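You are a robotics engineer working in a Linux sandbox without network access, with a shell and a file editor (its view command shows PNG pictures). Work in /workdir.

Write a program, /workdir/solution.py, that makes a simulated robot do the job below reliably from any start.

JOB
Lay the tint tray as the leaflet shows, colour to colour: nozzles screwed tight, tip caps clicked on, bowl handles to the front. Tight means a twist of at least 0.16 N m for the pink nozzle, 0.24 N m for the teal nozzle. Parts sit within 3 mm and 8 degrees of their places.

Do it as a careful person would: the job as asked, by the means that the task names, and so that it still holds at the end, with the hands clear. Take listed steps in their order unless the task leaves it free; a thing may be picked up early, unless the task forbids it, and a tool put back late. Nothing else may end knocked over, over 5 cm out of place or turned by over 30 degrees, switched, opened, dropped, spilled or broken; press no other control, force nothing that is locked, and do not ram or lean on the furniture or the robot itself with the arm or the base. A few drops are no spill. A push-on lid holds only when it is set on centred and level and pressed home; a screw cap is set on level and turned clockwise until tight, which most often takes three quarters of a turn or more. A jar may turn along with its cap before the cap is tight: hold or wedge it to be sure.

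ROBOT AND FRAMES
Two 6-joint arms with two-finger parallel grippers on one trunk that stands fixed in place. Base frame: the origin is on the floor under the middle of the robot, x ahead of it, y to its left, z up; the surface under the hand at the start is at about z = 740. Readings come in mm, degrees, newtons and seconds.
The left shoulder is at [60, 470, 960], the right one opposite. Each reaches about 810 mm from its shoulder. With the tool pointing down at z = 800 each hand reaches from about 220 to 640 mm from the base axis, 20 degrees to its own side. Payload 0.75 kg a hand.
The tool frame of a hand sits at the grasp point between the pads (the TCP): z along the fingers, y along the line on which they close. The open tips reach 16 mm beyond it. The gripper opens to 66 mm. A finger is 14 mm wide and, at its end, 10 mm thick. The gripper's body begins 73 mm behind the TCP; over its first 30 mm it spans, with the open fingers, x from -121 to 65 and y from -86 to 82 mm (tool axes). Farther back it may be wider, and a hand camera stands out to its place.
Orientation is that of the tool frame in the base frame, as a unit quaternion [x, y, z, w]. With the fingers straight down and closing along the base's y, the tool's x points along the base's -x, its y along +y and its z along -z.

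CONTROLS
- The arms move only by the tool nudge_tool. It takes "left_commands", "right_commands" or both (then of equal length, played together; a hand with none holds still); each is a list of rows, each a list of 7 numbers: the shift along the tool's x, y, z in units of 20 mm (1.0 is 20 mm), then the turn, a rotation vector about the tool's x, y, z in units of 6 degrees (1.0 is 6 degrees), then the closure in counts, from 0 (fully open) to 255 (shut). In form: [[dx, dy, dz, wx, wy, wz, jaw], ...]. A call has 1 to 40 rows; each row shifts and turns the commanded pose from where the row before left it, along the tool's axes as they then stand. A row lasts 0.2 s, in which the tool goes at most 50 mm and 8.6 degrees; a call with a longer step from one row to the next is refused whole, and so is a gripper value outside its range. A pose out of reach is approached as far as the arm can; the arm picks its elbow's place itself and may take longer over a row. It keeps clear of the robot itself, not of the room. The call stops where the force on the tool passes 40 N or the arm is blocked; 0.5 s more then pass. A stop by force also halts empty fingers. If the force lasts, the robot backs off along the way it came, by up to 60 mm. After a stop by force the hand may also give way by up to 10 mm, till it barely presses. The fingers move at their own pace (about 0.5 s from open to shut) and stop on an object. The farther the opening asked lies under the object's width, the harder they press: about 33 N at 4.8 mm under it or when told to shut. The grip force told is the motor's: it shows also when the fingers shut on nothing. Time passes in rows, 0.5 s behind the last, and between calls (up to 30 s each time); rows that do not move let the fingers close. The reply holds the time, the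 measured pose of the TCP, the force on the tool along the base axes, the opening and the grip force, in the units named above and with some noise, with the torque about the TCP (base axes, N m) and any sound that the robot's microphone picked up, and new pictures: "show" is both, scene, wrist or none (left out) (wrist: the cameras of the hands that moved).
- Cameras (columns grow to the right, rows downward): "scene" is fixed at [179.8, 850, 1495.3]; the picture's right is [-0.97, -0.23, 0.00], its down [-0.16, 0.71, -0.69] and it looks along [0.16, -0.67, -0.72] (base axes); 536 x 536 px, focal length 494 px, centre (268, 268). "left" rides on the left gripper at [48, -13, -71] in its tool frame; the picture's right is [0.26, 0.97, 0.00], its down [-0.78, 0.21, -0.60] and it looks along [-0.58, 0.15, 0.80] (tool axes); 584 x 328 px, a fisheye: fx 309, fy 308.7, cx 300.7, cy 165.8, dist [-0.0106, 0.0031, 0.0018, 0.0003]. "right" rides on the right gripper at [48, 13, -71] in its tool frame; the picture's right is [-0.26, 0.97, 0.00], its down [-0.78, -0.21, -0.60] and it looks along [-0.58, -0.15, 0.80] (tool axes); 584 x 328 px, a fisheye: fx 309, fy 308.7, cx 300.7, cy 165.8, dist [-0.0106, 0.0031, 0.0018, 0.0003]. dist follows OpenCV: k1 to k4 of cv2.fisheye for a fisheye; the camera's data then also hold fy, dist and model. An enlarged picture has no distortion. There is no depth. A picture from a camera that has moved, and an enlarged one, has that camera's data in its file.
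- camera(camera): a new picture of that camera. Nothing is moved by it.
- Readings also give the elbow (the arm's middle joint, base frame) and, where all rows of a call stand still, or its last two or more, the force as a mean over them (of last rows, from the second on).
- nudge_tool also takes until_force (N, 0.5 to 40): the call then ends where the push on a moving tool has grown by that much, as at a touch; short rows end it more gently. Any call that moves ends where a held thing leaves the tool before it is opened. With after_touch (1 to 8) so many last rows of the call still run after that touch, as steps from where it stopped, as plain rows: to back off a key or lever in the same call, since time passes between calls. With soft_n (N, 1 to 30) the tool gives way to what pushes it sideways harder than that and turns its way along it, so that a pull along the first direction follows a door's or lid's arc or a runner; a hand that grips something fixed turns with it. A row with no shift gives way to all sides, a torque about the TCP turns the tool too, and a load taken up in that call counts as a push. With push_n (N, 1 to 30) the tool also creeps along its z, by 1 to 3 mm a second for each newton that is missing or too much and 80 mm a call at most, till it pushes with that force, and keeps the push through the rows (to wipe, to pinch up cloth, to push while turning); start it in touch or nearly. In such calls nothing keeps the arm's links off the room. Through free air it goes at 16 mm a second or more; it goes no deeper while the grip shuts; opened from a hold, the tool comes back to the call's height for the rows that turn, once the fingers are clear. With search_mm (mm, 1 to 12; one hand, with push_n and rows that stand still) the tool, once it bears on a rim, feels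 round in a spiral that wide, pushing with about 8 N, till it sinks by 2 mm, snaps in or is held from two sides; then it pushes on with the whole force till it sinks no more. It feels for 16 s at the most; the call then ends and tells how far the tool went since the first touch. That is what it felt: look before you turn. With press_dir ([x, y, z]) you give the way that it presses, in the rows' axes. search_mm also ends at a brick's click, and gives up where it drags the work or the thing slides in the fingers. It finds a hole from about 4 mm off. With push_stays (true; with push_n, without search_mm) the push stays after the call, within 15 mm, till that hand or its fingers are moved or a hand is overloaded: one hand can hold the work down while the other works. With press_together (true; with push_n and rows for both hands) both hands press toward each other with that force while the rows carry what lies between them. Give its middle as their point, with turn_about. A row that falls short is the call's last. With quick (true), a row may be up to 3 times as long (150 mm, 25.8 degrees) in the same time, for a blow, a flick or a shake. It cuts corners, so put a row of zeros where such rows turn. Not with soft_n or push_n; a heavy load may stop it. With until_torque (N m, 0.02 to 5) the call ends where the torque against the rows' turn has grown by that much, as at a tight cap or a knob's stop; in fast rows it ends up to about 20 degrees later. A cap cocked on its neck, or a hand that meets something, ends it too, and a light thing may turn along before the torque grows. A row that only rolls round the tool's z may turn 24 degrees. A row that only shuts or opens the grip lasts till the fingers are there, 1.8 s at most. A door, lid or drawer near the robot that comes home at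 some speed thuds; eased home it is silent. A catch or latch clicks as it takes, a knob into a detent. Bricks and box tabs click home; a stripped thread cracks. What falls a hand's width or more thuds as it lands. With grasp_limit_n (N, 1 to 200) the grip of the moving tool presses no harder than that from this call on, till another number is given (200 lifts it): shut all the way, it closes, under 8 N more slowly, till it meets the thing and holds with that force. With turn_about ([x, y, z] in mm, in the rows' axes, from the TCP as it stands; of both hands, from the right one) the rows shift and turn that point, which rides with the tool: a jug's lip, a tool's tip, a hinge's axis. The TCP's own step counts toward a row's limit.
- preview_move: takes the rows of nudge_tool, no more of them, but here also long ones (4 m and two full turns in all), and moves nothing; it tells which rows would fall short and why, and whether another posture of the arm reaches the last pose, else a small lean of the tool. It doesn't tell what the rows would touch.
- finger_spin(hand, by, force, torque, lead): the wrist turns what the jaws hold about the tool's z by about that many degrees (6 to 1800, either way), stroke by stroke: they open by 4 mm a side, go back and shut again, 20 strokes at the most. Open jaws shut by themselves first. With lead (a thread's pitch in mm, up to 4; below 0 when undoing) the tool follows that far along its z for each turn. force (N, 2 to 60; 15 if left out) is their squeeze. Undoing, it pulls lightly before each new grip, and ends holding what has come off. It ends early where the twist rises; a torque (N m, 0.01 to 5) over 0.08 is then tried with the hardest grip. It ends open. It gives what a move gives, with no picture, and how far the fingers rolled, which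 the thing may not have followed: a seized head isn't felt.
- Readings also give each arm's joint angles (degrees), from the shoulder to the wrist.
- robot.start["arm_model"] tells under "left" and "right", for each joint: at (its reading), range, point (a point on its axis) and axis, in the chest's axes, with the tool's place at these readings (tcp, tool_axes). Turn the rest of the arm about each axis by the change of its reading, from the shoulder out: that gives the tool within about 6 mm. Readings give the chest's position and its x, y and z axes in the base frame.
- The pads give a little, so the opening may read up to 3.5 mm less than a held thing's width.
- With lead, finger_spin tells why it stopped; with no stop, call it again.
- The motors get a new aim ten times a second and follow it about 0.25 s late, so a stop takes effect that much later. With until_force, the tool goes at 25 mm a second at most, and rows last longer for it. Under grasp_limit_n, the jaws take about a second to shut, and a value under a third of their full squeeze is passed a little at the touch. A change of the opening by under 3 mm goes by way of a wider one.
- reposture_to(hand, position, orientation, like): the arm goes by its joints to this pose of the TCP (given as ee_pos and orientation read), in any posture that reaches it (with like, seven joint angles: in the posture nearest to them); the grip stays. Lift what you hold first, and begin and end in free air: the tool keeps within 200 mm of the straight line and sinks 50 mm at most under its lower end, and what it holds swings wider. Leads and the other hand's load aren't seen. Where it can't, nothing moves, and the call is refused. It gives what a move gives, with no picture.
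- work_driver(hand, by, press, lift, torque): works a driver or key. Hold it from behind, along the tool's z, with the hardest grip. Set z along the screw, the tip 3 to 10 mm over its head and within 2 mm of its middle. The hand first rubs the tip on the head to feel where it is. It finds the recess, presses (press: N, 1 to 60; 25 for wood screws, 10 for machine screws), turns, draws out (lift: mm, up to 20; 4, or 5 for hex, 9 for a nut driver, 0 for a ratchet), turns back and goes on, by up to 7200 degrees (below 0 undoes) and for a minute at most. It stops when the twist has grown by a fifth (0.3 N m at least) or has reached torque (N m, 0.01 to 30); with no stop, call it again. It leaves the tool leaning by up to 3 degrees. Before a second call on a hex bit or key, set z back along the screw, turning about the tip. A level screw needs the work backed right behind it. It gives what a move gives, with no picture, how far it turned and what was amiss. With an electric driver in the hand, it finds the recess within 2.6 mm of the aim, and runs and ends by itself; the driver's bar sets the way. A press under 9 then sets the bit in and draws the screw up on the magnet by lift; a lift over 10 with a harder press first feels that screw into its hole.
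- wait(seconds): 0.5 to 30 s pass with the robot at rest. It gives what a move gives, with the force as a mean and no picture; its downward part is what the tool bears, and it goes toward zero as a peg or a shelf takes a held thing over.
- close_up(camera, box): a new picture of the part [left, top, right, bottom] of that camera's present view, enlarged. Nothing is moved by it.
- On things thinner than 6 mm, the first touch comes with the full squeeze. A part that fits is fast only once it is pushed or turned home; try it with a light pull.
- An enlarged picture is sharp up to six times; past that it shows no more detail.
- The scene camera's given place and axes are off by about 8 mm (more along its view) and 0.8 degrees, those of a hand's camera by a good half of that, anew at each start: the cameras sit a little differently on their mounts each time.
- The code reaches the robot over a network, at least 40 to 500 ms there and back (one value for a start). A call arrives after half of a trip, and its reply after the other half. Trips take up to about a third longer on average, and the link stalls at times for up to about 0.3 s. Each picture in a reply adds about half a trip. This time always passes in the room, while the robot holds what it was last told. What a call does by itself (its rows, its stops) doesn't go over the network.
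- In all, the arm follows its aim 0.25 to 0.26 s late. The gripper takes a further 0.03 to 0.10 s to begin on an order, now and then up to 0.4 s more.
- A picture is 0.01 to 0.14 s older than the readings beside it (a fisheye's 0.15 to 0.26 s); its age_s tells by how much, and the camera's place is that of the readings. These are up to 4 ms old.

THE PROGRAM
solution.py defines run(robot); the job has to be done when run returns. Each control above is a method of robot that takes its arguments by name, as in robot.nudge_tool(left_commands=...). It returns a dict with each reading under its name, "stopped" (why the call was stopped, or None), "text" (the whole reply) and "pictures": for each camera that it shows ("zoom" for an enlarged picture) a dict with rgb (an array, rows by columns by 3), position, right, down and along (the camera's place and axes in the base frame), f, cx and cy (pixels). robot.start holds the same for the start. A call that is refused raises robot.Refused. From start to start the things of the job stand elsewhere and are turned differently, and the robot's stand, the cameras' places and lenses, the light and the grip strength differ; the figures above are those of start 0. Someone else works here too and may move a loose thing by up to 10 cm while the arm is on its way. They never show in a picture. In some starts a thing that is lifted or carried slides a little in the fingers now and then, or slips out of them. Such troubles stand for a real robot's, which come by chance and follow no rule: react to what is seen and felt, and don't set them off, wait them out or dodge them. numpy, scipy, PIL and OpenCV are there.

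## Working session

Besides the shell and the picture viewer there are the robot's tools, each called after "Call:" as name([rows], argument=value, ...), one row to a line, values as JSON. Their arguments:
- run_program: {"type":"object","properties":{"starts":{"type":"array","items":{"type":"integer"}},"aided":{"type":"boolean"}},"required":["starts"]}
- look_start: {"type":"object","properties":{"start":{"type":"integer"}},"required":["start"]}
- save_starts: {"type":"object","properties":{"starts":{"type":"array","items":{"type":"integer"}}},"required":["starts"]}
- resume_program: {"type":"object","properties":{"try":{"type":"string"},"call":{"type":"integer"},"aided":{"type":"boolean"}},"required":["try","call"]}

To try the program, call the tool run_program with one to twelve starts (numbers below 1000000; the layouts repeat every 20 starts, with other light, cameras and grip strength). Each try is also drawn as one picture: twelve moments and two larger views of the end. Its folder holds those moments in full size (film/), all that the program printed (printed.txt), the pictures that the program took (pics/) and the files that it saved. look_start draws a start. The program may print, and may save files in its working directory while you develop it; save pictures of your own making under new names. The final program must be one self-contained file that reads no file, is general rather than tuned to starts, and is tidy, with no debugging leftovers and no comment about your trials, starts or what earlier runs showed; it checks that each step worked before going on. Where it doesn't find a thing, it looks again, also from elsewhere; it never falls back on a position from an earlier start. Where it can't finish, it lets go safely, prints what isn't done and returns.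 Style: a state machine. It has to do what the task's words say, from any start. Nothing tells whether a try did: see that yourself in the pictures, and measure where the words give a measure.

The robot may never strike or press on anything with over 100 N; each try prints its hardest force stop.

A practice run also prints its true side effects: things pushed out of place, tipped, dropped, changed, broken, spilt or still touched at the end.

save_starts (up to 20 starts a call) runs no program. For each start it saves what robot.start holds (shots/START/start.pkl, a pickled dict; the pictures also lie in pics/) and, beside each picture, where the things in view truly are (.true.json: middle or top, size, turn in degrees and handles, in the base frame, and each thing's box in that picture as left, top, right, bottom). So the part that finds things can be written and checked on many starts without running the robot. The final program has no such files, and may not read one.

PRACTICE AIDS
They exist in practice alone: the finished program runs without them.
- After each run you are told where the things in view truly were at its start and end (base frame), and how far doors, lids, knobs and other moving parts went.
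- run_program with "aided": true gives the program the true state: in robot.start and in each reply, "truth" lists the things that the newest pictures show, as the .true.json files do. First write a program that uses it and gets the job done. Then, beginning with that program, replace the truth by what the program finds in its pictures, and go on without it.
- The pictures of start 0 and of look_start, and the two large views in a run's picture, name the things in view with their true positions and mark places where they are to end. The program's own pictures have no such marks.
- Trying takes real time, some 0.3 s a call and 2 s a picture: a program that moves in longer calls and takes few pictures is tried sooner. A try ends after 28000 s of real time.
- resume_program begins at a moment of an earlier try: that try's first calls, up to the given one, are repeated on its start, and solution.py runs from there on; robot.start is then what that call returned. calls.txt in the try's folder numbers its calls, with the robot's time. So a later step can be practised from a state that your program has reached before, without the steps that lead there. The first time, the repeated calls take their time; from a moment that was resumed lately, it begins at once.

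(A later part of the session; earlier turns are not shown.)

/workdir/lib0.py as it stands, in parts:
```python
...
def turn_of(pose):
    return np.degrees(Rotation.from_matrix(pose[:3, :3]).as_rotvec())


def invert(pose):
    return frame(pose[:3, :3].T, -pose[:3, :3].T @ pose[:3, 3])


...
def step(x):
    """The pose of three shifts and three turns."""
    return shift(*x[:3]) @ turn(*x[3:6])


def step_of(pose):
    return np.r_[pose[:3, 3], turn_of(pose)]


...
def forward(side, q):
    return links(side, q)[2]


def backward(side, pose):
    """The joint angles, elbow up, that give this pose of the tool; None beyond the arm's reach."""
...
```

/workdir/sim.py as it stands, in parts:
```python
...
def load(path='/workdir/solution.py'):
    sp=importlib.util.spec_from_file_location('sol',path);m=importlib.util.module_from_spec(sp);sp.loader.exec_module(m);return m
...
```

```bash
cd /workdir && cat src/i_skills.py exp/harness.py exp/x1.py bld.py lg.py sim.py p1.py lay.py
```

```text
# ---------------------------------------------------------------- handling the parts


class Hands:
    """The skills: each one checks its own work and raises Trouble where it did not work out."""

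    def __init__(self, room, sight):
        self.room, self.sight = room, sight

    def park(self, arm):
        if np.abs(arm.q - arm.home).max() > 6:
            arm.travel(arm.home)

    def go(self, arm, pose):
        q = backward(arm.side, pose)
        if q is None or (q < JOINT_LOW - 1.5).any() or (q > JOINT_HIGH + 1.5).any():
            raise Trouble("the %s arm can't reach there" % arm.side)
        arm.travel(q)

    def pick(self, part, leg):
        arm, grip, planned = leg.arm, leg.grip, part.centre()

        def tool():
            return part.pose @ turn(z=leg.angle) @ grip.pose

        def aim_anew(off):
            if not self.sight.refit(part, [arm.look(part.points())], off):
                raise Trouble("the %s is not where it was" % part.name)
            if norm(part.centre() - planned) > 10:
                raise Trouble("the %s has moved" % part.name)

        arm.opening = opening(grip)
        self.go(arm, tool() @ shift(z=-BACK_OFF))
        aim_anew(3.0)
        arm.steer(tool() @ shift(z=-8), pace=14, across=2.0)
        aim_anew(1.5)
        arm.steer(tool())
        note('miss', arm.settle(tool(), along=1.0))
        arm.set_fingers(0.0, grasp_limit_n=part.kind.force)
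        note('gap', arm.gap, arm.reply[arm.side + '_finger_force'], 'part in tool', step_of(invert(arm.pose) @ tool()))
        if not grip.width - 5 < arm.gap < grip.width + 4:
            raise Trouble("the fingers did not close on the %s" % part.name)
        part.grip = invert(arm.pose) @ part.pose
        part.grip[1, 3] -= (invert(arm.pose) @ tool())[1, 3]
        arm.load, part.seated = part, False
        arm.steer(shift(z=leg.start.lift) @ arm.pose, pace=16, across=2.0)
        if not self.sight.refit(part, [arm.look(part.points())], 2.0):
            raise Trouble("the %s is not in the hand" % part.name)

    def bring(self, part, leg):
        """Brings the held part to just over its place and returns the tool's pose for each height over that."""
        arm = leg.arm
        base = self.room.base_of(part) if leg.end.socketed else self.room.tray
        place = invert(base.pose) @ leg.end.pose @ turn(z=leg.spin)

        def tool(height):
            return base.pose @ shift(z=height) @ place @ invert(part.grip)

        sink = part.kind.sink if leg.end.socketed else 0.0
        self.go(arm, tool(leg.end.lift))
        for height, off in ((sink + 9.0, 2.5), (sink + 3.0, 1.0)):
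            view = arm.look(np.r_[part.points(), part.points(base.pose @ place)], 220.0)
            if not self.sight.refit(part, [view], off):
                raise Trouble("the %s is not in the hand" % part.name)
            self.sight.refit(base, [view], off)
            arm.steer(tool(height), part.grip[:3, 3])
            note('miss', arm.settle(tool(height), part.grip[:3, 3], across=off / 2))
        return tool

    def place(self, part, leg):
        arm = leg.arm
        tool = self.bring(part, leg)
        short = arm.steer(tool(0.0), part.grip[:3, 3], pace=6)
        note('short', short, arm.reply[arm.side + '_contact_force'])
        self.sight.refit(part, [arm.look(part.points())], 1.5)
        self.release(arm, leg.grip)
        part.seated = leg.end.socketed
        self.sight.refit(part, [arm.look(part.points())], 2.0)

    def release(self, arm, grip):
        arm.drive([arm.aim(arm.q, 0.0)])
        arm.set_fingers(opening(grip))
        arm.load.grip = arm.load = None
        arm.steer(arm.pose @ shift(z=-BACK_OFF), pace=16, across=2.5)


# ================================================================ DEV HARNESS
import pickle, time, base64, zlib, traceback, builtins
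np.set_printoptions(precision=2,suppress=True,linewidth=190)
LOG=[];DEV=dict(calls=0,truth={},t=0.0,checkpoints={},cpu=time.process_time())
def note(*a): print('[%d %.0fs]'%(DEV['calls'],DEV['t']),*a)
class Logged:
    def __init__(s,robot):
        s.r=robot;s.Refused=robot.Refused;s.start=dict(robot.start);s._truth(robot.start)
    def _truth(s,r):
        if r.get('truth'):
            for t in r['truth']: DEV['truth'][t['name']]=dict(t,call=DEV['calls'])
    def __getattr__(s,name):
        def call(**k):
            DEV['calls']+=1
            r=getattr(s.r,name)(**k);s._truth(r);DEV['t']=r.get('time_s',DEV['t'])
            e=dict(tag='call',n=DEV['calls'],name=name,args={a:b for a,b in k.items() if 'commands' not in a},reply={a:b for a,b in r.items() if a not in('pictures','truth','text')})
            extra=[l for l in r['text'].split('\n') if l.strip() and not l.startswith(('left_','right_','time_s','chest')) and 'joints allow a turn' not in l and name!='close_up']
            if extra: e['extra']=extra;note('   text:',' | '.join(extra)[:400])
            LOG.append(e);return r
        return call
TN={'bottle':'banded bottle','tube':'tint tube','brush':'colour brush','bowl':'colour bowl','nozzle':'nozzle','tip cap':'tip cap'}
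def tname(p): return p.name[:5]+TN[p.kind.name] if p.kind else {'tray':'tint tray'}.get(p.name,p.name)
def tpose(n,t):
    c=np.array(t['centre'],float)
    if 'tube' in n: return shift(*c)@turn(z=t['yaw']-90)@turn(y=95)@shift(z=-60)
    if 'colour brush' in n: return shift(c[0],c[1],753.5)@turn(z=t['yaw']+(90 if 'pink' in n else -90))@turn(y=90)@shift(z=-95)
    if 'bowl' in n: return shift(c[0],c[1],740)@turn(z=t['yaw'])@shift(x=-14.5)
    if 'tray' in n or 'rest' in n: return shift(c[0],c[1],740)@turn(z=t['yaw']+90)
    return shift(c[0],c[1],740)
def versus(thing):
    t=DEV['truth'].get(tname(thing))
    if not t or DEV['calls']-t['call']>0 or thing.pose is None: return ''
    mid=thing.centre() if thing.name!='tray' else carry(thing.pose,[0,0,26])
    return 'err %s tilt true %s mine %.1f'%(mid-np.array(t['centre']),t.get('tilt'),angle_between(thing.pose[:3,2],UP))
_look=Arm.look
def look(s,*a,**k):
    v=_look(s,*a,**k);v.n=DEV['calls']
    LOG.append(dict(tag='view',n=v.n,side=s.side,png=cv2.imencode('.png',v.rgb)[1].tobytes(),pose=v.pose.copy(),f=v.focal[0],c=v.centre,state=state(s.room),truth={n:t for n,t in DEV['truth'].items() if t['call']==v.n}));return v
Arm.look=look
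_refit=Sight.refit;_fit=Sight.fit
def fit(s,thing,views,*a,**k):
    DEV['fit']=f=_fit(s,thing,views,*a,**k);LOG.append(dict(tag='fit',name=thing.name,views=[getattr(v,'n',None) for v in views],before=thing.pose.copy(),pose=f.pose,count=f.count,support=f.support));return f
def refit(s,thing,views,*a,**k):
    b=thing.pose.copy();r=_refit(s,thing,views,*a,**k);f=DEV['fit']
    note('  fit',thing.name,'OK' if r else 'FAILED','n',f.found,'sup %.2f'%f.support,'moved',carry(f.pose,thing.middle)-carry(b,thing.middle),'%.1fdeg'%norm(turn_of(f.pose@invert(b))),'doubt %.1f'%f.doubt_at([0,0,0]),versus(thing));return r
Sight.fit=fit;Sight.refit=refit
PLAINTYPES=(int,float,bool,str,type(None),np.ndarray,np.floating,np.bool_)
def state(room):
    plain=lambda o,skip:{k:(v.copy() if isinstance(v,np.ndarray) else v) for k,v in vars(o).items() if isinstance(v,PLAINTYPES) and k not in skip}
    return dict(corner=room.corner,things={t.name:plain(t,('skin','middle','kind')) for t in [room.tray,room.rest]+room.parts},
        arms={a.side:dict(plain(a,('load',)),load=a.load and a.load.name) for a in room.arms})
def checkpoint(room,name):
    DEV['checkpoints'][DEV['calls']]=dict(state(room),name=name,lens=DEV['lens'],truth=dict(DEV['truth']),calls=DEV['calls']);note('CHECKPOINT',name)
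def restore(room,c):
    room.corner=c['corner'];by={t.name:t for t in [room.tray,room.rest]+room.parts}
    for n,d in c['things'].items(): vars(by[n]).update(d)
    for a in room.arms:
        vars(a).update(c['arms'][a.side]);a.load=a.load and by[a.load]
def harness(robot,work):
    c=pickle.loads(zlib.decompress(base64.b64decode(RESUME))) if RESUME else None
    r=Logged(robot)
    if c:
        DEV['calls']=c['calls'];DEV['truth']=dict(c['truth']);r.start=dict(c['arms']['left']['reply0'],pictures=c['lens']) if 0 else dict(r.start,pictures=c['lens'])
        if 'left_ee_pos' not in r.start: r.start=dict(r.wait(seconds=0.5),pictures=c['lens'])
    DEV['lens']={s:dict(p,rgb=np.zeros_like(p['rgb'])) for s,p in r.start['pictures'].items()}
    try: work(r,c)
    except Exception: print(traceback.format_exc())
    finally:
        note('END cpu %.0f'%(time.process_time()-DEV['cpu']));pickle.dump(LOG,open('log.pkl','wb'));pickle.dump(DEV['checkpoints'],open('checkpoints.pkl','wb'))
def run(robot): harness(robot,work)
def setup(robot,c):
    room=Room();room.arms=[Arm(robot,s,room) for s in('left','right')];sight=Sight(room);hands=Hands(room,sight)
    if c: restore(room,c);return room,sight,hands
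    T=DEV['truth'];room.tray.pose=tpose('tray',T['tint tray']);tr=room.tray.pose[:2,3]
    room.corner=np.array([180+50*np.round((tr[0]-322)/50),np.round((tr[1]-5)/50)*50-370])
    L,R=room.arms;L.home=posture('left',pointing([200,640,1080],0));R.home=posture('right',pointing([60,-190,1080],90))
    for a in room.arms: a.take_over()
    hands.park(R)
    for a in room.arms:
        qs=list(sight.viewpoints(a,carry(room.tray.pose,[10,0,20]),(270,330,390),(-20,0,20,40)))
        note(a.side,len(qs),'viewpoints')
        for q in sorted(spread_out(qs,7,lambda q:q/[20,20,20,30,25,70]),key=lambda q:q[5]):
            a.travel(q);note(q,a.q-q,sight.sight_tray(a,60))
        hands.park(a)
    sight.calibrate();note(room.tray.pose[:3,3],L.offset,R.offset)
    for p in room.parts+[room.rest]:
        if tname(p) in T: p.pose=tpose(tname(p),T[tname(p)])
        else: note('NO TRUTH',p.name)
    checkpoint(room,'calibrated')
    return room,sight,hands
def legs(room,hands,part):
    way=plan_carrying(room,part)
    note(part.name,[(l.arm.side,part.kind.grips.index(l.grip),l.angle,round(l.cost,1)) for l in way])
    for a in room.arms:
        if a is not way[0].arm: hands.park(a)
    return way
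def work(robot,c):
    room,sight,hands=setup(robot,c)
    for part in room.parts[:3]:
        while not part.seated:
            leg=legs(room,hands,part)[0]
            hands.pick(part,leg)
            if part.kind is NOZZLE and leg.end.socketed:
                checkpoint(room,'nozzle picked');tool=hands.bring(part,leg);checkpoint(room,'nozzle over');return
            hands.place(part,leg);checkpoint(room,part.name+' placed')
"""bld.py EXP [RUN CALL]: builds solution.py from src + harness + exp, optionally with a checkpoint"""
import sys,glob,pickle,zlib,base64
src=''.join(open(f).read().rstrip('\n')+'\n\n\n' for f in sorted(glob.glob('/workdir/src/[a-z]_*.py')))
open('/workdir/lib0.py','w').write(src)
if sys.argv[1]=='final': open('/workdir/solution.py','w').write(src.rstrip('\n')+'\n');sys.exit()
res=''
if len(sys.argv)>2:
    C=pickle.load(open(f'/workdir/runs/{sys.argv[2]}/checkpoints.pkl','rb'))
    if len(sys.argv)==3: [print(k,c['name']) for k,c in C.items()];sys.exit()
    res=base64.b64encode(zlib.compress(pickle.dumps(C[int(sys.argv[3])]))).decode()
out=src+open('/workdir/exp/harness.py').read()+'RESUME=%r\n'%res+open(f'/workdir/exp/{sys.argv[1]}.py').read()
compile(out,'solution.py','exec');open('/workdir/solution.py','w').write(out)
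import pickle,cv2,numpy as np,sys
def load(run):
    L=pickle.load(open(f'/workdir/runs/{run}/log.pkl','rb'))
    for e in L:
        if 'png' in e: e['rgb']=cv2.imdecode(np.frombuffer(e['png'],np.uint8),1)
    return L
def mont(ims,out,n=3,size=None,labels=None):
    ims=[i if size is None else cv2.resize(i,(size,int(size*i.shape[0]/i.shape[1])),interpolation=cv2.INTER_AREA) for i in ims]
    h=max(i.shape[0] for i in ims);w=max(i.shape[1] for i in ims)
    M=np.zeros((h*((len(ims)+n-1)//n),w*n,3),np.uint8)
    for k,i in enumerate(ims):
        i=i.copy()
        if labels: cv2.putText(i,str(labels[k]),(4,16),0,0.5,(255,255,0),1)
        M[k//n*h:k//n*h+i.shape[0],k%n*w:k%n*w+i.shape[1]]=i
    cv2.imwrite(out,M[...,::-1])
def toview(e,S):
    p=e['pose'];v=S.View(dict(rgb=e['rgb'],position=p[:3,3],right=p[:3,0],down=p[:3,1],along=p[:3,2],f=e['f'],cx=e['c'][0],cy=e['c'][1]))
    return v
def rectify(v,o,ex,ey,xr,yr,s,grid=10):
    X,Y=np.meshgrid(np.arange(xr[0],xr[1],1/s)+.5/s,np.arange(yr[1],yr[0],-1/s)-.5/s)
    P=np.array(o,float)+X[...,None]*np.array(ex)+Y[...,None]*np.array(ey)
    p=(v.project(P)-.5).astype(np.float32);im=cv2.remap(v.rgb,p[...,0],p[...,1],cv2.INTER_CUBIC)
    if grid:
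        ov=im.copy()
        for x in range(int(np.ceil(xr[0]/grid))*grid,int(xr[1]),grid):
            c=int((x-xr[0])*s);cv2.line(ov,(c,0),(c,im.shape[0]),(0,0,255),1);cv2.putText(im,str(x),(c+2,im.shape[0]-4),0,.35,(0,0,255),1);cv2.putText(ov,str(x),(c+2,im.shape[0]-4),0,.35,(0,0,255),1)
        for y in range(int(np.ceil(yr[0]/grid))*grid,int(yr[1]),grid):
            c=int((yr[1]-y)*s);cv2.line(ov,(0,c),(im.shape[1],c),(0,0,255),1);cv2.putText(im,str(y),(2,c-2),0,.35,(0,0,255),1);cv2.putText(ov,str(y),(2,c-2),0,.35,(0,0,255),1)
        im=cv2.addWeighted(im,.65,ov,.35,0)
    return im
def overlay(S,v,pose,pieces,im=None,others=(),edges=True):
    im=v.rgb.copy() if im is None else im
    for p in S.patches(v,pose,pieces):
        if p.piece.colour==0:
            for q in p.border(8)[1]: cv2.circle(im,tuple(np.floor(np.clip(q,-1e4,1e4)).astype(int)),1,(0,0,255),-1)
    pt,sp,n,c=S.outline(v,pose,pieces,others)
    if len(sp):
        off,good=S.find_edges(v,sp,n,c,3)
        for q,o,g in zip(sp,off,good): cv2.circle(im,tuple(np.floor(q).astype(int)),1,(0,255,0) if g and abs(o)<1.6 else (255,255,0) if g else (255,0,0),-1)
    return im
"""a crude stand-in robot for smoke tests: kinematics only, black pictures"""
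import pickle,numpy as np,sys,importlib.util,os
from lay import truths
def load(path='/workdir/solution.py'):
    sp=importlib.util.spec_from_file_location('sol',path);m=importlib.util.module_from_spec(sp);sp.loader.exec_module(m);return m
class Fake:
    class Refused(Exception): pass
    def __init__(s,S,st):
        s.S=S;s.start=pickle.load(open(f'/workdir/shots/{st}/start.pkl','rb'));s.start['truth']=list(truths(st).values());s.r=dict(s.start)
        s.cmd={d:S.frame(S.Rotation.from_quat(s.start[d+'_orientation']).as_matrix(),s.start[d+'_ee_pos']) for d in('left','right')}
        s.mount={d:S.invert(s.cmd[d])@S.camera_pose(s.start['pictures'][d]) for d in s.cmd};s.act=dict(s.cmd);s.q={d:S.backward(d,s.cmd[d]) for d in s.cmd};s.t=0
    def go(s,d):
        S=s.S;c=S.backward(d,s.cmd[d]);assert c is not None
        s.q[d]=np.clip(s.q[d],c+S.LAG_RISING,c+S.LAG_FALLING);s.act[d]=S.forward(d,s.q[d])
    def reply(s):
        r=dict(s.r,stopped=None,text='',pictures={},time_s=s.t)
        for d,p in s.act.items(): r[d+'_ee_pos']=p[:3,3].tolist();r[d+'_orientation']=s.S.Rotation.from_matrix(p[:3,:3]).as_quat().tolist()
        return r
    def reposture_to(s,hand,position,orientation): s.cmd[hand]=s.S.frame(s.S.Rotation.from_quat(orientation).as_matrix(),position);s.go(hand);return s.reply()
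    def nudge_tool(s,**k):
        for d in s.cmd:
            for row in k.get(d+'_commands',[]):
                assert np.linalg.norm(row[:3])*20<=50 and np.linalg.norm(row[3:6])*6<=8.6,row
                s.cmd[d]=s.cmd[d]@s.S.step(np.r_[np.array(row[:3])*20,np.array(row[3:6])*6]);s.go(d);s.t+=.2;s.r[d+'_finger_gap']=max(66*(1-row[6]/255),s.width)
        return s.reply()
    width=0
    def wait(s,seconds): return s.reply()
    def close_up(s,camera,box):
        p=s.act[camera]@s.mount[camera];f=309*584/max(box[2]-box[0],box[3]-box[1])
        return dict(text='',stopped=None,pictures=dict(zoom=dict(rgb=np.zeros((584,584,3),np.uint8),position=p[:3,3],right=p[:3,0],down=p[:3,1],along=p[:3,2],f=f,cx=(300-box[0])*f/309,cy=(166-box[1])*f/309)))
if __name__=='__main__':
    S=load();r=Fake(S,int(sys.argv[1]));os.chdir('/tmp')
    S.Sight.refit=lambda s,t,v,*a,**k:s.fit(t,v,*a,**k)
    pick=S.Hands.pick
    def p(s,part,leg,*a):
        r.width=leg.grip.width;return pick(s,part,leg,*a)
    S.Hands.pick=p
    S.run(r)
import sys,time,numpy as np,lib0 as S
from lay import *
class A:
    def __init__(s,side,h): s.side=side;s.home=s.q=h
import os,dbg
WHY=os.environ.get('WHY','').split(',')
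for st in map(int,sys.argv[1:]):
    T=truths(st);room=S.Room();room.tray.pose=tpose(S,'tray',T['tint tray']);tr=room.tray.pose[:2,3]
    room.corner=np.array([180+50*np.round((tr[0]-322)/50),np.round((tr[1]-5)/50)*50-370])
    room.arms=[A('left',S.posture('left',S.pointing([200,640,1080],0))),A('right',S.posture('right',S.pointing([60,-190,1080],90)))]
    if 'brush rest' in T: room.rest.pose=tpose(S,'rest',T['brush rest'])
    for p in room.parts:
        if tname(p) in T: p.pose=tpose(S,tname(p),T[tname(p)])
    print('START',st,tr)
    for p in room.parts:
        if p.pose is not None and p.name in WHY:
            print(p.name,'here',S.carry(p.pose,p.middle).round());dbg.station(S,room,p,p.pose);os.environ.get('GOAL') and dbg.station(S,room,p,room.seat_of(p),p.kind.spins,True)
        elif p.pose is not None and WHY==['']:
            t=time.time();w=S.plan_carrying(room,p)
            print('  %-13s'%p.name,None if w is None else ' | '.join('%s g%d lean%3.0f>%3.0f c%.1f%s'%(l.arm.side[0],p.kind.grips.index(l.grip),S.angle_between((l.start.pose@S.turn(z=l.angle)@l.grip.pose)[:3,2],-S.UP),S.angle_between((l.end.pose@S.turn(z=l.angle)@l.grip.pose)[:3,2],-S.UP),l.cost,'' if l.end.socketed else ' @%d,%d'%tuple(S.carry(S.invert(room.tray.pose)@l.end.pose,p.middle)[:2])) for l in w),'%.0fs'%(time.time()-t),'' if w and w[-1].end.socketed else 'FAIL',flush=True)
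        p.pose=room.seat_of(p)@S.turn(z=p.kind.spins[0]);p.seated=True
import json,glob,numpy as np
def truths(s):
    seen={}
    for f in glob.glob(f'/workdir/shots/{s}/**/*.true.json',recursive=True):
        d=json.load(open(f)); d=d['things'] if isinstance(d,dict) and 'things' in d else d
        for t in d: seen[t['name']]=t
    return seen
NAMES={'bottle':'banded bottle','tube':'tint tube','brush':'colour brush','bowl':'colour bowl','nozzle':'nozzle','tip cap':'tip cap'}
def tname(p): return p.name[:5]+NAMES[p.kind.name]
def tpose(S,n,t):
    c=np.array(t['centre'],float)
    if 'tube' in n: return S.shift(*c)@S.turn(z=t['yaw']-90)@S.turn(y=95)@S.shift(z=-60)
    if 'colour brush' in n: return S.shift(c[0],c[1],753.5)@S.turn(z=t['yaw']+(90 if 'pink' in n else -90))@S.turn(y=90)@S.shift(z=-95)
    if 'bowl' in n: return S.shift(c[0],c[1],740)@S.turn(z=t['yaw'])@S.shift(x=-14.5)
    if 'tray' in n or 'rest' in n: return S.shift(c[0],c[1],740)@S.turn(z=t['yaw']+90)
    return S.shift(c[0],c[1],740)
```

View /workdir/start0/pics/000_scene.png

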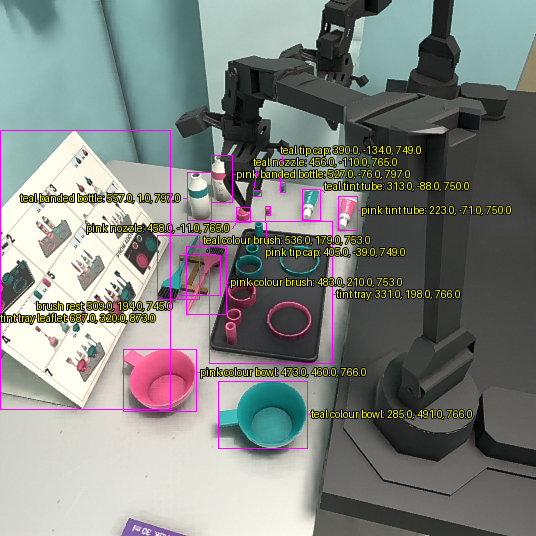

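```bash
cd /workdir && ls runs runs/011_start2 && cat runs/011_start2/printed.txt | cut -c1-220 | head -150; cat exp/e7.py; cat dbg.py
```

```text
runs:
002_start1
003_start7
004_start0
005_start14
005_start2
005_start3
006_start0
006_start23
007_start2
008_start14
009_start2
009_start3
010_start3
011_start2
011_start3
012_start3
013_start3

runs/011_start2:
calls.txt
checkpoints.pkl
film
film.png
log.pkl
pics
printed.txt
solution.py
[3 7s]    text: right joints allow a turn about the tool's z of: [170.0, -170.0]
[3 7s] left 87 viewpoints
[4 15s]    text: left joints allow a turn about the tool's z of: [0.0, -340.0]
[5 15s] [ -51.86   20.51   75.16   -4.46   64.79 -166.94] [ 0.06 -0.08  0.4  -0.14 -0.21  0.11] True
[6 19s]    text: left joints allow a turn about the tool's z of: [30.0, -310.0]
[7 19s] [ -43.64   50.3    25.17    0.    104.53 -136.36] [-0.    0.43 -1.21  0.17  0.78  0.16] True
[8 25s]    text: left joints allow a turn about the tool's z of: [90.0, -260.0]
[9 25s] [-22.02  -0.02 109.24  21.17  67.88 -85.53] [-0.08 -0.46 -0.04 -0.24 -0.13  0.18] True
[10 29s]    text: left joints allow a turn about the tool's z of: [160.0, -180.0]
[11 29s] [-54.81 -21.73 131.09   2.29  50.73  -6.33] [ 0.27 -0.62 -0.09  0.18  0.13 -0.61] True
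[12 35s]    text: left joints allow a turn about the tool's z of: [220.0, -120.0]
[13 35s] [-50.42  48.31  38.57  15.88 105.59  53.03] [ 0.09 -0.4   0.49  0.04 -0.27 -0.25] True
[14 39s]    text: left joints allow a turn about the tool's z of: [260.0, -80.0]
[15 39s] [-81.83  20.85  88.28 -21.22  69.28  89.14] [ 0.14  0.61  0.1   0.1  -0.16 -0.13] True
[16 45s]    text: left joints allow a turn about the tool's z of: [320.0, -30.0]
[17 45s] [-48.3   25.79  66.84  10.99  70.5  146.16] [ 0.05 -0.02  0.07  0.09  0.3   0.01] True
[18 52s]    text: left joints allow a turn about the tool's z of: [120.0, -220.0]
[18 52s] right 36 viewpoints
[19 60s]    text: right joints allow a turn about the tool's z of: [20.0, -330.0]
[20 60s] [  56.25   48.46   38.45   -8.2    74.82 -155.38] [-0.04  0.54 -0.53  0.19  0.03 -0.11] True
[21 66s]    text: right joints allow a turn about the tool's z of: [90.0, -260.0]
[22 66s] [ 88.01  48.7   32.33  20.18  97.75 -85.05] [ 0.03  0.01  0.11 -0.31 -0.08 -0.11] True
[23 70s]    text: right joints allow a turn about the tool's z of: [100.0, -240.0]
[24 70s] [ 86.92  21.98  78.74  19.3   72.15 -71.74] [-0.1   0.77 -0.05 -0.09 -0.1  -0.01] True
[25 74s]    text: right joints allow a turn about the tool's z of: [160.0, -180.0]
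[26 74s] [ 66.19  -3.   113.     2.75  50.14  -7.58] [ 0.01 -0.33  0.21 -0.23 -0.26  0.11] True
[27 78s]    text: right joints allow a turn about the tool's z of: [190.0, -150.0]
[28 78s] [58.63 23.61 62.2  -0.   94.19 21.37] [ 0.01 -0.16 -0.44 -0.18  0.41  0.07] True
[29 82s]    text: right joints allow a turn about the tool's z of: [240.0, -100.0]
[30 82s] [ 37.14  10.18  96.21 -19.54  65.49  69.77] [ 0.11  0.07  0.07  0.13 -0.15 -0.14] True
[31 88s]    text: right joints allow a turn about the tool's z of: [290.0, -60.0]
[32 88s] [ 63.92  48.54  38.29  17.98  84.36 115.69] [ 0.03 -0.07 -0.73 -0.03  0.4   0.16] True
[33 93s]    text: right joints allow a turn about the tool's z of: [170.0, -170.0]
[33 93s] [353.56  57.16 740.  ] [-0.06 -0.08  0.43 -0.68 -0.91 -1.79] [-0.42  0.18 -0.23 -1.63 -0.08  0.46]
[33 93s] CHECKPOINT calibrated
[33 93s] pink bottle [('right', 4, 315, np.float64(2.5))]
[34 103s]    text: right joints allow a turn about the tool's z of: [70.0, -280.0]
[35 103s]   fit pink bottle OK n [111] sup 0.87 moved [ 1.77  2.6  -0.59] 0.1deg doubt 0.5 err [ 1.77  2.6  -0.59] tilt true 0 mine 0.1
[36 104s]    text: right joints allow a turn about the tool's z of: [70.0, -280.0]
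[37 105s]    text: right joints allow a turn about the tool's z of: [70.0, -280.0]
[38 106s]    text: right joints allow a turn about the tool's z of: [70.0, -280.0]
[39 108s]    text: right joints allow a turn about the tool's z of: [70.0, -280.0]
[40 108s]   fit pink bottle OK n [89] sup 1.00 moved [ 0.16 -0.18 -0.13] 0.1deg doubt 0.6 err [ 1.92  2.42 -0.71] tilt true 0 mine 0.1
[41 109s]    text: right joints allow a turn about the tool's z of: [70.0, -280.0]
[42 110s]    text: right joints allow a turn about the tool's z of: [70.0, -280.0]
[43 111s]    text: right joints allow a turn about the tool's z of: [70.0, -280.0]
[44 112s]    text: right joints allow a turn about the tool's z of: [70.0, -280.0] | the right upper arm leant on something, up to 4 N
[44 112s] miss [ 0.46 -0.48 -0.12]
[45 114s]    text: right joints allow a turn about the tool's z of: [70.0, -280.0] | the right upper arm leant on something, up to 4 N
[45 114s] gap 41.4 23.1 part in tool [-0.44 -0.58  0.48  0.42 -0.11 -0.18]
[46 115s]    text: right joints allow a turn about the tool's z of: [70.0, -270.0]
[47 116s]    text: right joints allow a turn about the tool's z of: [70.0, -270.0]
[48 117s]    text: right joints allow a turn about the tool's z of: [70.0, -270.0]
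[49 117s]   fit pink bottle OK n [76] sup 0.86 moved [ 0.13  0.35 -0.02] 0.6deg doubt 1.0 err [ 2.04  2.77 -0.89] tilt true 1 mine 1.2
[50 125s]    text: right joints allow a turn about the tool's z of: [100.0, -240.0]
[51 125s]   fit pink bottle OK n [51] sup 0.84 moved [ 0.34 -0.12 -1.08] 2.7deg doubt 1.2 err [ 0.58  2.23 -1.71] tilt true 0 mine 2.9
[51 125s]   fit tray OK n [254] sup 0.96 moved [-0.16  1.12 -0.05] 0.3deg doubt 0.4 err [ 0.4   2.28 -0.05] tilt true 0 mine 0.2
[52 126s]    text: right joints allow a turn about the tool's z of: [100.0, -250.0]
[53 127s]    text: right joints allow a turn about the tool's z of: [90.0, -250.0]
[54 128s]    text: right joints allow a turn about the tool's z of: [90.0, -250.0]
[54 128s] miss [-0.42 -0.55 -0.18]
[55 128s]   fit pink bottle OK n [54] sup 0.89 moved [ 0.14 -0.08 -0.02] 0.1deg doubt 1.1 err [ 0.85  2.74 -1.09] tilt true 3 mine 0.3
[55 128s]   fit tray OK n [263] sup 0.95 moved [-0.46  0.18  0.  ] 0.1deg doubt 0.3 err [-0.06  2.46 -0.05] tilt true 0 mine 0.1
[56 130s]    text: right joints allow a turn about the tool's z of: [90.0, -250.0]
[57 131s]    text: right joints allow a turn about the tool's z of: [90.0, -250.0]
[58 132s]    text: right joints allow a turn about the tool's z of: [90.0, -250.0]
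[59 134s]    text: right joints allow a turn about the tool's z of: [90.0, -250.0]
[60 135s]    text: right joints allow a turn about the tool's z of: [90.0, -250.0]
[61 136s]    text: right joints allow a turn about the tool's z of: [90.0, -250.0]
[62 137s]    text: right joints allow a turn about the tool's z of: [90.0, -250.0]
[63 138s]    text: right joints allow a turn about the tool's z of: [90.0, -250.0]
[64 140s]    text: right joints allow a turn about the tool's z of: [90.0, -250.0]
[65 141s]    text: right joints allow a turn about the tool's z of: [90.0, -250.0]
[65 141s] miss [-0.72 -1.01 -2.83]
[66 142s]    text: right joints allow a turn about the tool's z of: [90.0, -250.0]
[67 143s]    text: right joints allow a turn about the tool's z of: [90.0, -250.0]
[68 144s]    text: right joints allow a turn about the tool's z of: [90.0, -250.0]
[69 145s]    text: right joints allow a turn about the tool's z of: [90.0, -250.0]
[70 146s]    text: right joints allow a turn about the tool's z of: [90.0, -250.0]
[71 147s]    text: right joints allow a turn about the tool's z of: [90.0, -250.0]
[72 148s]    text: right joints allow a turn about the tool's z of: [90.0, -250.0]
[73 149s]    text: right joints allow a turn about the tool's z of: [90.0, -250.0]
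[74 150s]    text: right joints allow a turn about the tool's z of: [90.0, -250.0]
[75 152s]    text: right joints allow a turn about the tool's z of: [90.0, -250.0]
[76 153s]    text: right joints allow a turn about the tool's z of: [90.0, -250.0]
[77 154s]    text: right joints allow a turn about the tool's z of: [90.0, -250.0]
[78 155s]    text: right joints allow a turn about the tool's z of: [90.0, -250.0]
[79 156s]    text: right joints allow a turn about the tool's z of: [90.0, -250.0]
[80 157s]    text: right joints allow a turn about the tool's z of: [90.0, -250.0]
[80 157s] short 0.6616661024078768 [-6.7, -18.6, 3.4]
[81 157s]   fit pink bottle OK n [97] sup 0.83 moved [-1.04 -0.12  0.54] 0.4deg doubt 0.5 err [ 0.6   1.86 -0.99] tilt true 2 mine 0.2
[82 158s]    text: right joints allow a turn about the tool's z of: [90.0, -250.0]
[83 160s]    text: right joints allow a turn about the tool's z of: [90.0, -250.0]
[84 161s]    text: right joints allow a turn about the tool's z of: [90.0, -250.0]
[85 162s]    text: right joints allow a turn about the tool's z of: [90.0, -250.0]
[86 163s]    text: right joints allow a turn about the tool's z of: [90.0, -250.0]
[87 164s]    text: right joints allow a turn about the tool's z of: [90.0, -250.0]
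[88 165s]    text: right joints allow a turn about the tool's z of: [90.0, -250.0]
[89 166s]    text: right joints allow a turn about the tool's z of: [90.0, -260.0]
[90 167s]    text: right joints allow a turn about the tool's z of: [90.0, -260.0]
[91 167s]   fit pink bottle FAILED n [28] sup 0.25 moved [-0.47 -1.44 -1.95] 0.7deg doubt 1.3 err [1.01 3.92 5.07] tilt true 0 mine 0.4
[91 167s] CHECKPOINT pink bottle placed
[91 167s] teal bottle [('right', 2, 45, np.float64(1.8))]
[92 175s]    text: right joints allow a turn about the tool's z of: [180.0, -170.0]
[93 175s]   fit teal bottle OK n [139] sup 0.99 moved [ 0.62  1.96 -0.7 ] 0.1deg doubt 0.4 err [ 0.62  1.96 -0.7 ] tilt true 0 mine 0.1
[94 176s]    text: right joints allow a turn about the tool's z of: [180.0, -170.0]
[95 177s]    text: right joints allow a turn about the tool's z of: [180.0, -170.0]
[96 178s]    text: right joints allow a turn about the tool's z of: [180.0, -170.0]
[97 179s]    text: right joints allow a turn about the tool's z of: [180.0, -170.0]
[98 180s]    text: right joints allow a turn about the tool's z of: [180.0, -170.0]
[99 181s]    text: right joints allow a turn about the tool's z of: [180.0, -170.0]
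[100 181s]   fit teal bottle OK n [98] sup 0.77 moved [ 0.54  2.05 -0.05] 0.4deg doubt 0.5 err [ 1.16  4.01 -0.75] tilt true 0 mine 0.4
[101 183s]    text: right joints allow a turn about the tool's z of: [180.0, -170.0]
[102 184s]    text: right joints allow a turn about the tool's z of: [180.0, -170.0]
[103 185s]    text: right joints allow a turn about the tool's z of: [180.0, -170.0]
[104 186s]    text: right joints allow a turn about the tool's z of: [180.0, -170.0]
[105 187s]    text: right joints allow a turn about the tool's z of: [180.0, -170.0]
[106 188s]    text: right joints allow a turn about the tool's z of: [180.0, -170.0]
[107 189s]    text: right joints allow a turn about the tool's z of: [180.0, -170.0]
[108 191s]    text: right joints allow a turn about the tool's z of: [180.0, -170.0]
[108 191s] miss [-0.27  0.11  0.74]
[109 192s]    text: right joints allow a turn about the tool's z of: [180.0, -170.0]
[109 192s] gap 42.7 23.0 part in tool [ 0.94 -0.66  1.07  0.21  0.34 -0.01]
[110 193s]    text: right joints allow a turn about the tool's z of: [180.0, -170.0]
[111 194s]    text: right joints allow a turn about the tool's z of: [180.0, -170.0]
[112 195s]    text: right joints allow a turn about the tool's z of: [180.0, -170.0]
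[113 196s]    text: right joints allow a turn about the tool's z of: [180.0, -170.0]
[114 198s]    text: right joints allow a turn about the tool's z of: [180.0, -170.0]
[115 199s]    text: right joints allow a turn about the tool's z of: [180.0, -170.0]
[116 200s]    text: right joints allow a turn about the tool's z of: [180.0, -170.0]
[117 201s]    text: right joints allow a turn about the tool's z of: [180.0, -170.0]
[118 201s]   fit teal bottle OK n [106] sup 0.83 moved [-0.39 -0.03  2.03] 0.4deg doubt 0.5 err [ 0.61  1.58 -0.73] tilt true 0 mine 0.4
[119 208s]    text: right joints allow a turn about the tool's z of: [160.0, -180.0]
[120 208s]   fit teal bottle OK n [49] sup 0.80 moved [0.35 0.24 0.03] 0.6deg doubt 1.3 err [ 0.59  1.64 -1.26] tilt true 0 mine 0.6
[120 208s]   fit tray OK n [248] sup 0.94 moved [-0.16 -1.02  0.03] 0.2deg doubt 0.2 err [-0.22  1.44 -0.02] tilt true 0 mine 0.1
[121 209s]    text: right joints allow a turn about the tool's z of: [160.0, -180.0]
[122 210s]    text: right joints allow a turn about the tool's z of: [160.0, -180.0]
[123 211s]    text: right joints allow a turn about the tool's z of: [160.0, -180.0]
[124 212s]    text: right joints allow a turn about the tool's z of: [160.0, -180.0]
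[125 213s]    text: right joints allow a turn about the tool's z of: [160.0, -180.0]
[125 213s] miss [-0.29  0.55 -1.04]
[126 213s]   fit teal bottle OK n [44] sup 0.75 moved [-0.11  0.01  0.01] 0.2deg doubt 1.3 err [ 0.05  2.09 -0.79] tilt true 1 mine 0.2
[126 213s]   fit tray OK n [251] sup 0.95 moved [ 0.02  0.5  -0.4 ] 0.1deg doubt 0.2 err [-0.2   1.94 -0.43] tilt true 0 mine 0.1
[127 215s]    text: right joints allow a turn about the tool's z of: [160.0, -180.0]
[128 216s]    text: right joints allow a turn about the tool's z of: [160.0, -180.0]
[129 217s]    text: right joints allow a turn about the tool's z of: [160.0, -180.0]
[130 218s]    text: right joints allow a turn about the tool's z of: [160.0, -180.0]
[131 220s]    text: right joints allow a turn about the tool's z of: [160.0, -180.0]
[132 221s]    text: right joints allow a turn about the tool's z of: [160.0, -180.0]
[133 222s]    text: right joints allow a turn about the tool's z of: [160.0, -180.0]
import pickle
np.set_printoptions(precision=2,suppress=True,linewidth=170)
def run(robot):
    LOG=[];rng=np.random.default_rng(0);side='left'
    def rd(r): return backward(side,frame(Rotation.from_quat(r[side+'_orientation']).as_matrix(),r[side+'_ee_pos']))
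    S={}
    def keep(r,tag,aim):
        j=r[side+'_joint angles'];LOG.append(dict(tag=tag,aim=aim,q=rd(r),J=np.array([-j[0],j[1],j[3],j[4],j[5],j[6]]),P=np.array(r[side+'_ee_pos']),t=r['time_s'],T=r[side+'_ft_torque']))
    def rep(a,tag):
        S['cmd']=g=forward(side,a);keep(robot.reposture_to(hand=side,position=g[:3,3].tolist(),orientation=Rotation.from_matrix(g[:3,:3]).as_quat().tolist()),tag,a)
    def send(aims,tag):
        rows=[]
        for a in aims:
            g=forward(side,a);w=step_of(invert(S['cmd'])@g).round(7);rows.append(np.r_[w[:3]/20,w[3:]/6].tolist()+[0]);S['cmd']=g
        keep(robot.nudge_tool(left_commands=rows),tag,aims[-1])
    q0=np.array([-50.,36,52,30,62,-40]);assert forward(side,q0+6)[2,3]>850;rep(q0,'go');e=np.eye(6)
    send([q0+e[1]*.8],'go');send([q0-e[1]*.5],'go');c=q0-e[1]*.5
    def ramp(to,n,tag):
        nonlocal c
        send([c+(to-c)*(k+1)/n for k in range(n)],tag);c=to
    for i in range(10): ramp(q0+e[1]*.5*(-1)**i,12,'D slow12')
    for i in range(10): ramp(q0+e[1]*.5*(-1)**i,4,'D slow4')
    for i in range(10): ramp(c+e[1]*.1,1,'D small')
    d=np.array([.12,.3,.25,.15,.15,.15])
    ramp(c+3*d,5,'go')
    for i in range(12): ramp(c+d,8,'I slow8')
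    ramp(c-9*d,8,'go')
    for i in range(16): ramp(c-d/4,1,'J small')
    pickle.dump(LOG,open('log.pkl','wb'))
import numpy as np,collections
HN=['fingA','fingB','rail','wrist','cam','bracket'];BN=['platform','table','shelf','shelftop','leaflet','trayfloor']
def why(S,room,arm,q,gap,without,alone=True):
    pose,c,r=S.arm_balls(arm.side,q);out=[]
    boxes=room.boxes()
    def bd(P,k):
        b=np.abs(S.carry(boxes[k][0],P))-boxes[k][1];return np.linalg.norm(np.maximum(b,0),axis=1)+np.minimum(b.max(1),0)
    for n,pc,m in zip(HN,S.hand_shape(arm.side,gap),[0,0,4,4,4,4]):
        P=S.carry(pose,np.r_[pc.skin(24),pc.points])
        for k in range(len(boxes)): out.append((bd(P,k).min()-m,n+'-'+BN[k]))
        for t in room.things():
            if t not in without and t.grip is None: out.append((pc.distance(S.carry(S.invert(pose),t.points())).min()-m,n+'-'+t.name))
    for k in range(len(boxes)): out.append(((bd(c,k)-r).min(),'link-'+BN[k]))
    sp=room.space(arm,without,alone)
    out.append((sp.clearance(q,gap)+.01,'other'))
    return min(out)
def station(S,room,part,pose,spins=(0,),socketed=False):
    lift=(part.kind.sink if socketed else 10)+22
    wo=[part]+([room.base_of(part)] if part.kind in(S.NOZZLE,S.CAP) and socketed else [])
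    for arm in room.arms:
        for gi,g in enumerate(part.kind.grips):
            res=[]
            for a in sorted({(a+s)%360 for a in g.angles for s in spins}):
                tool=pose@S.turn(z=a)@g.pose;Q=[S.posture(arm.side,t) for t in(tool,tool@S.shift(z=-45),S.shift(z=lift)@tool)]
                if any(q is None for q in Q): continue
                w=min(why(S,room,arm,q,round(S.opening(g)),wo) for q in Q);res.append((round(w[0],1),w[1],a))
            if res: print('   ',arm.side,gi,round(S.angle_between(g.pose[:3,2],-S.UP)),len(res),[(float(a),b,c) for a,b,c in sorted(res)[::-1][:2]])
```

```bash
cd /workdir && export OMP_NUM_THREADS=1 OPENBLAS_NUM_THREADS=1 && cat > /tmp/d1.py <<'E'
import pickle,numpy as np,sys
sys.path.insert(0,'/workdir')
import lib0 as S
np.set_printoptions(precision=2,suppress=True,linewidth=170)
L=pickle.load(open('/workdir/runs/013_start3/log.pkl','rb'))
for e in L:
    a=S.forward('left',e['aim']);b=S.forward('left',e['q'])
    print(e['tag'].ljust(8),e['q']-e['aim'],'|',b[:3,3]-a[:3,3],S.turn_of(b@S.invert(a)))
E
python /tmp/d1.py | sed -n '1,3p;24,70p'; sed -n '40,44p' runs/013_start3/calls.txt | cut -c1-400
```

```text
go       [-0.1   0.41  0.78 -0.24  0.49  0.2 ] | [ -2.65   1.89 -10.94] [ 1.4   0.98 -0.19]
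go       [-0.04  0.44  0.71  0.11  0.19 -0.22] | [-2.03  0.98 -9.73] [ 0.92  0.78 -0.31]
go       [-0.03  1.89 -0.11 -0.56  0.48  0.61] | [  1.15  -0.19 -21.37] [2.06 1.38 0.21]
D small  [-0.08  1.64  0.98 -0.08 -0.19  0.2 ] | [ -0.53  -0.09 -24.49] [1.94 1.65 0.17]
D small  [-0.09  1.51  1.05 -0.08 -0.34  0.17] | [ -0.51  -0.2  -23.3 ] [1.79 1.5  0.2 ]
D small  [-0.1   1.43  0.99 -0.1  -0.31  0.2 ] | [ -0.59  -0.2  -22.11] [1.72 1.44 0.2 ]
D small  [-0.1   1.33  0.95 -0.11 -0.28  0.22] | [ -0.67  -0.11 -20.82] [1.64 1.38 0.2 ]
D small  [-0.11  1.14  1.05 -0.11 -0.5   0.16] | [ -0.45  -0.21 -19.14] [1.42 1.15 0.27]
D small  [-0.14  1.16  0.21 -0.22  0.4   0.31] | [ -1.43  -0.22 -15.05] [ 1.48  1.13 -0.1 ]
D small  [-0.17  0.89  0.55 -0.2   0.03  0.19] | [ -1.5   -0.23 -13.86] [ 1.26  0.91 -0.04]
D small  [-0.15  0.83  0.49 -0.16  0.1   0.01] | [ -1.58  -0.14 -12.77] [ 1.17  0.79 -0.19]
D small  [-0.16  0.78  0.39 -0.18  0.02  0.02] | [ -1.35  -0.46 -11.48] [ 1.03  0.64 -0.16]
D small  [-0.12  0.69  0.37 -0.16 -0.06 -0.05] | [ -0.82  -0.37 -10.29] [ 0.88  0.5  -0.12]
go       [-0.42  0.19  0.51 -0.39 -0.37  0.03] | [-2.99 -1.53 -5.69] [ 0.55 -0.03 -0.22]
I slow8  [-0.36  0.34  0.54 -0.25 -0.16 -0.04] | [-3.22 -0.97 -7.47] [ 0.72  0.26 -0.31]
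I slow8  [-0.44  0.23  0.47 -0.52 -0.23  0.06] | [-3.22 -1.15 -6.16] [ 0.72 -0.03 -0.29]
I slow8  [-0.33  0.35  0.69 -0.19  0.07 -0.12] | [-4.09 -0.06 -8.78] [ 0.95  0.49 -0.47]
I slow8  [-0.47  0.31  0.95 -0.45 -0.45  0.14] | [-4.03 -0.7  -9.91] [ 0.98  0.31 -0.15]
I slow8  [-0.52  0.29  0.92 -0.42 -0.32  0.23] | [-4.84 -0.76 -9.57] [ 1.01  0.43 -0.19]
I slow8  [-0.42  0.26  1.1  -0.24 -0.28 -0.01] | [ -4.82   0.04 -10.15] [ 1.01  0.54 -0.3 ]
I slow8  [-0.48  0.2   1.19 -0.32 -0.44  0.03] | [-5.07 -0.18 -9.95] [ 0.99  0.43 -0.26]
I slow8  [-0.49  0.25  1.22 -0.33 -0.47 -0.16] | [ -5.19  -0.13 -10.68] [ 1.02  0.35 -0.41]
I slow8  [-0.51  0.3   1.55 -0.2  -0.62 -0.15] | [ -5.98   0.19 -12.93] [ 1.13  0.61 -0.33]
I slow8  [-0.54  0.22  1.31 -0.29 -0.38 -0.29] | [ -6.24   0.08 -10.9 ] [ 1.08  0.4  -0.6 ]
I slow8  [-0.52 -0.03  1.67 -0.37 -0.71  0.12] | [ -5.87   0.65 -10.3 ] [ 1.06  0.44 -0.09]
I slow8  [-0.64 -0.23  1.72 -0.57 -0.77 -0.01] | [-6.57  0.39 -8.72] [ 1.03  0.08 -0.32]
go       [-0.27  2.34  1.93 -0.28 -0.55 -0.1 ] | [ -3.99   2.04 -37.88] [ 3.08  2.19 -0.09]
J small  [-0.28  2.33  1.87 -0.31 -0.61  0.12] | [ -3.68   1.72 -37.4 ] [3.02 2.22 0.1 ]
J small  [-0.35  2.29  1.85 -0.3  -0.47  0.01] | [ -4.66   1.4  -36.92] [ 3.04  2.19 -0.13]
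J small  [-0.28  2.3   1.86 -0.11 -0.52 -0.12] | [ -4.14   1.37 -36.74] [ 2.9   2.24 -0.11]
J small  [-0.28  2.14  1.78 -0.15 -0.71 -0.08] | [ -3.32   0.85 -34.36] [2.62 1.96 0.02]
J small  [-0.32  2.08  2.   -0.14 -0.85 -0.02] | [ -3.8    0.82 -35.09] [2.66 2.04 0.09]
J small  [-0.27  2.12  1.92 -0.15 -0.5   0.06] | [ -4.08   1.49 -35.41] [2.86 2.26 0.02]
J small  [-0.33  2.12  1.58 -0.57 -0.23  0.17] | [ -3.75   1.56 -34.14] [ 3.05  1.94 -0.11]
J small  [-0.35  2.23  1.27 -0.48  0.    0.2 ] | [ -4.02   0.93 -33.47] [ 3.    2.03 -0.21]
J small  [-0.33  2.19  1.52 -0.15 -0.5   0.02] | [ -3.69  -0.01 -33.6 ] [ 2.61  2.01 -0.08]
J small  [-0.32  2.16  1.67 -0.37 -0.56  0.13] | [ -3.26   0.65 -34.53] [2.81 1.95 0.04]
J small  [-0.3   2.24  1.67 -0.35 -0.44  0.12] | [ -3.33   0.91 -35.56] [2.94 2.08 0.  ]
J small  [-0.34  2.23  1.66 -0.48 -0.47  0.13] | [ -3.29   0.77 -35.49] [ 2.98  1.96 -0.02]
J small  [-0.33  2.21  1.72 -0.44 -0.43  0.04] | [ -3.46   0.93 -35.73] [ 3.01  1.98 -0.1 ]
J small  [-0.28  2.11  1.68 -0.31 -0.94 -0.04] | [ -1.82  -0.11 -33.56] [2.49 1.65 0.15]
J small  [-0.28  2.17  1.73 -0.29 -0.89  0.04] | [ -1.98   0.04 -34.6 ] [2.59 1.81 0.19]
J small  [-0.24  2.22  1.74 -0.39 -0.52  0.13] | [ -2.33   1.09 -35.84] [2.95 2.04 0.11]
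40 72.5 s nudge_tool
41 74.7 s nudge_tool
42 77.0 s nudge_tool
43 79.4 s nudge_tool
44 81.6 s nudge_tool
```

```bash
cd /workdir && export OMP_NUM_THREADS=1 OPENBLAS_NUM_THREADS=1 && cat > /tmp/d2.py <<'E'
import pickle,numpy as np,sys
sys.path.insert(0,'/workdir')
from lib0 import *
np.set_printoptions(precision=2,suppress=True,linewidth=170)
L=pickle.load(open('/workdir/runs/013_start3/log.pkl','rb'))
side='left';calls=[]
q0=np.array([-50.,36,52,30,62,-40]);e=np.eye(6)
calls+=[[q0+e[1]*.8],[q0-e[1]*.5]];c=q0-e[1]*.5
def ramp(to,n,tag):
    global c
    calls.append([c+(to-c)*(k+1)/n for k in range(n)]);c=to
for i in range(10): ramp(q0+e[1]*.5*(-1)**i,12,'D slow12')
for i in range(10): ramp(q0+e[1]*.5*(-1)**i,4,'D slow4')
for i in range(10): ramp(c+e[1]*.1,1,'D small')
d=np.array([.12,.3,.25,.15,.15,.15])
ramp(c+3*d,5,'go')
for i in range(12): ramp(c+d,8,'I slow8')
ramp(c-9*d,8,'go')
for i in range(16): ramp(c-d/4,1,'J small')
def sim(mode):
    cmd=forward(side,q0);true=cmd.copy();out=[]
    for k,aims in enumerate(calls):
        meas=forward(side,L[k]['q'])
        for a in aims:
            g=forward(side,a);w=step_of(invert(cmd)@g);cmd=g
            if mode=='tool.1': w=np.r_[w[:3].round(1),w[3:]]
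            if mode=='tool.1rot.1': w=w.round(1)
            if mode=='meas':
                p=true[:3,3]+meas[:3,:3]@w[:3];true=true@step(w);true[:3,3]=p
            else: true=true@step(w)
            if mode=='base.1': true[:3,3]=true[:3,3].round(1)
        out.append(L[k+1]['q']-backward(side,true))
    return np.array(out)
print(step_of(invert(forward(side,calls[36][0]))@forward(side,calls[36][1])).round(3).tolist())
for m in('none','tool.1','tool.1rot.1','base.1','meas'):
    o=sim(m);print(m,o[33:36].mean(0),o[42:45].mean(0),o[46:].mean(0))
E
python /tmp/d2.py
```

```text
[0.476, 0.125, 0.385, 0.04, 0.057, -0.07]
none [-0.38  0.3   0.57 -0.32 -0.11 -0.03] [-0.57 -0.02  1.57 -0.41 -0.62 -0.06] [-0.3   2.2   1.72 -0.31 -0.54  0.06]
tool.1 [-0.15  0.45  0.27 -0.26  0.14 -0.17] [-0.15  0.74 -0.18 -0.55  0.44  0.14] [ 0.12  3.03 -0.12 -0.4   0.55  0.22]
tool.1rot.1 [ 0.27  0.36  0.95  1.67 -0.26 -1.57] [ 1.36  0.45  2.37  6.58 -1.63 -7.54] [ 2.38  1.2   5.29  8.85 -3.08 -9.75]
base.1 [-0.33  0.2   0.73 -0.28 -0.14 -0.12] [-0.59 -0.09  1.68 -0.41 -0.67 -0.06] [-0.36  2.04  1.92 -0.32 -0.6   0.08]
meas [-0.39  0.5   0.22 -0.36  0.02  0.07] [-0.62  0.3   1.03 -0.48 -0.46  0.12] [-0.39  1.55  2.75 -0.25 -0.91 -0.08]
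```

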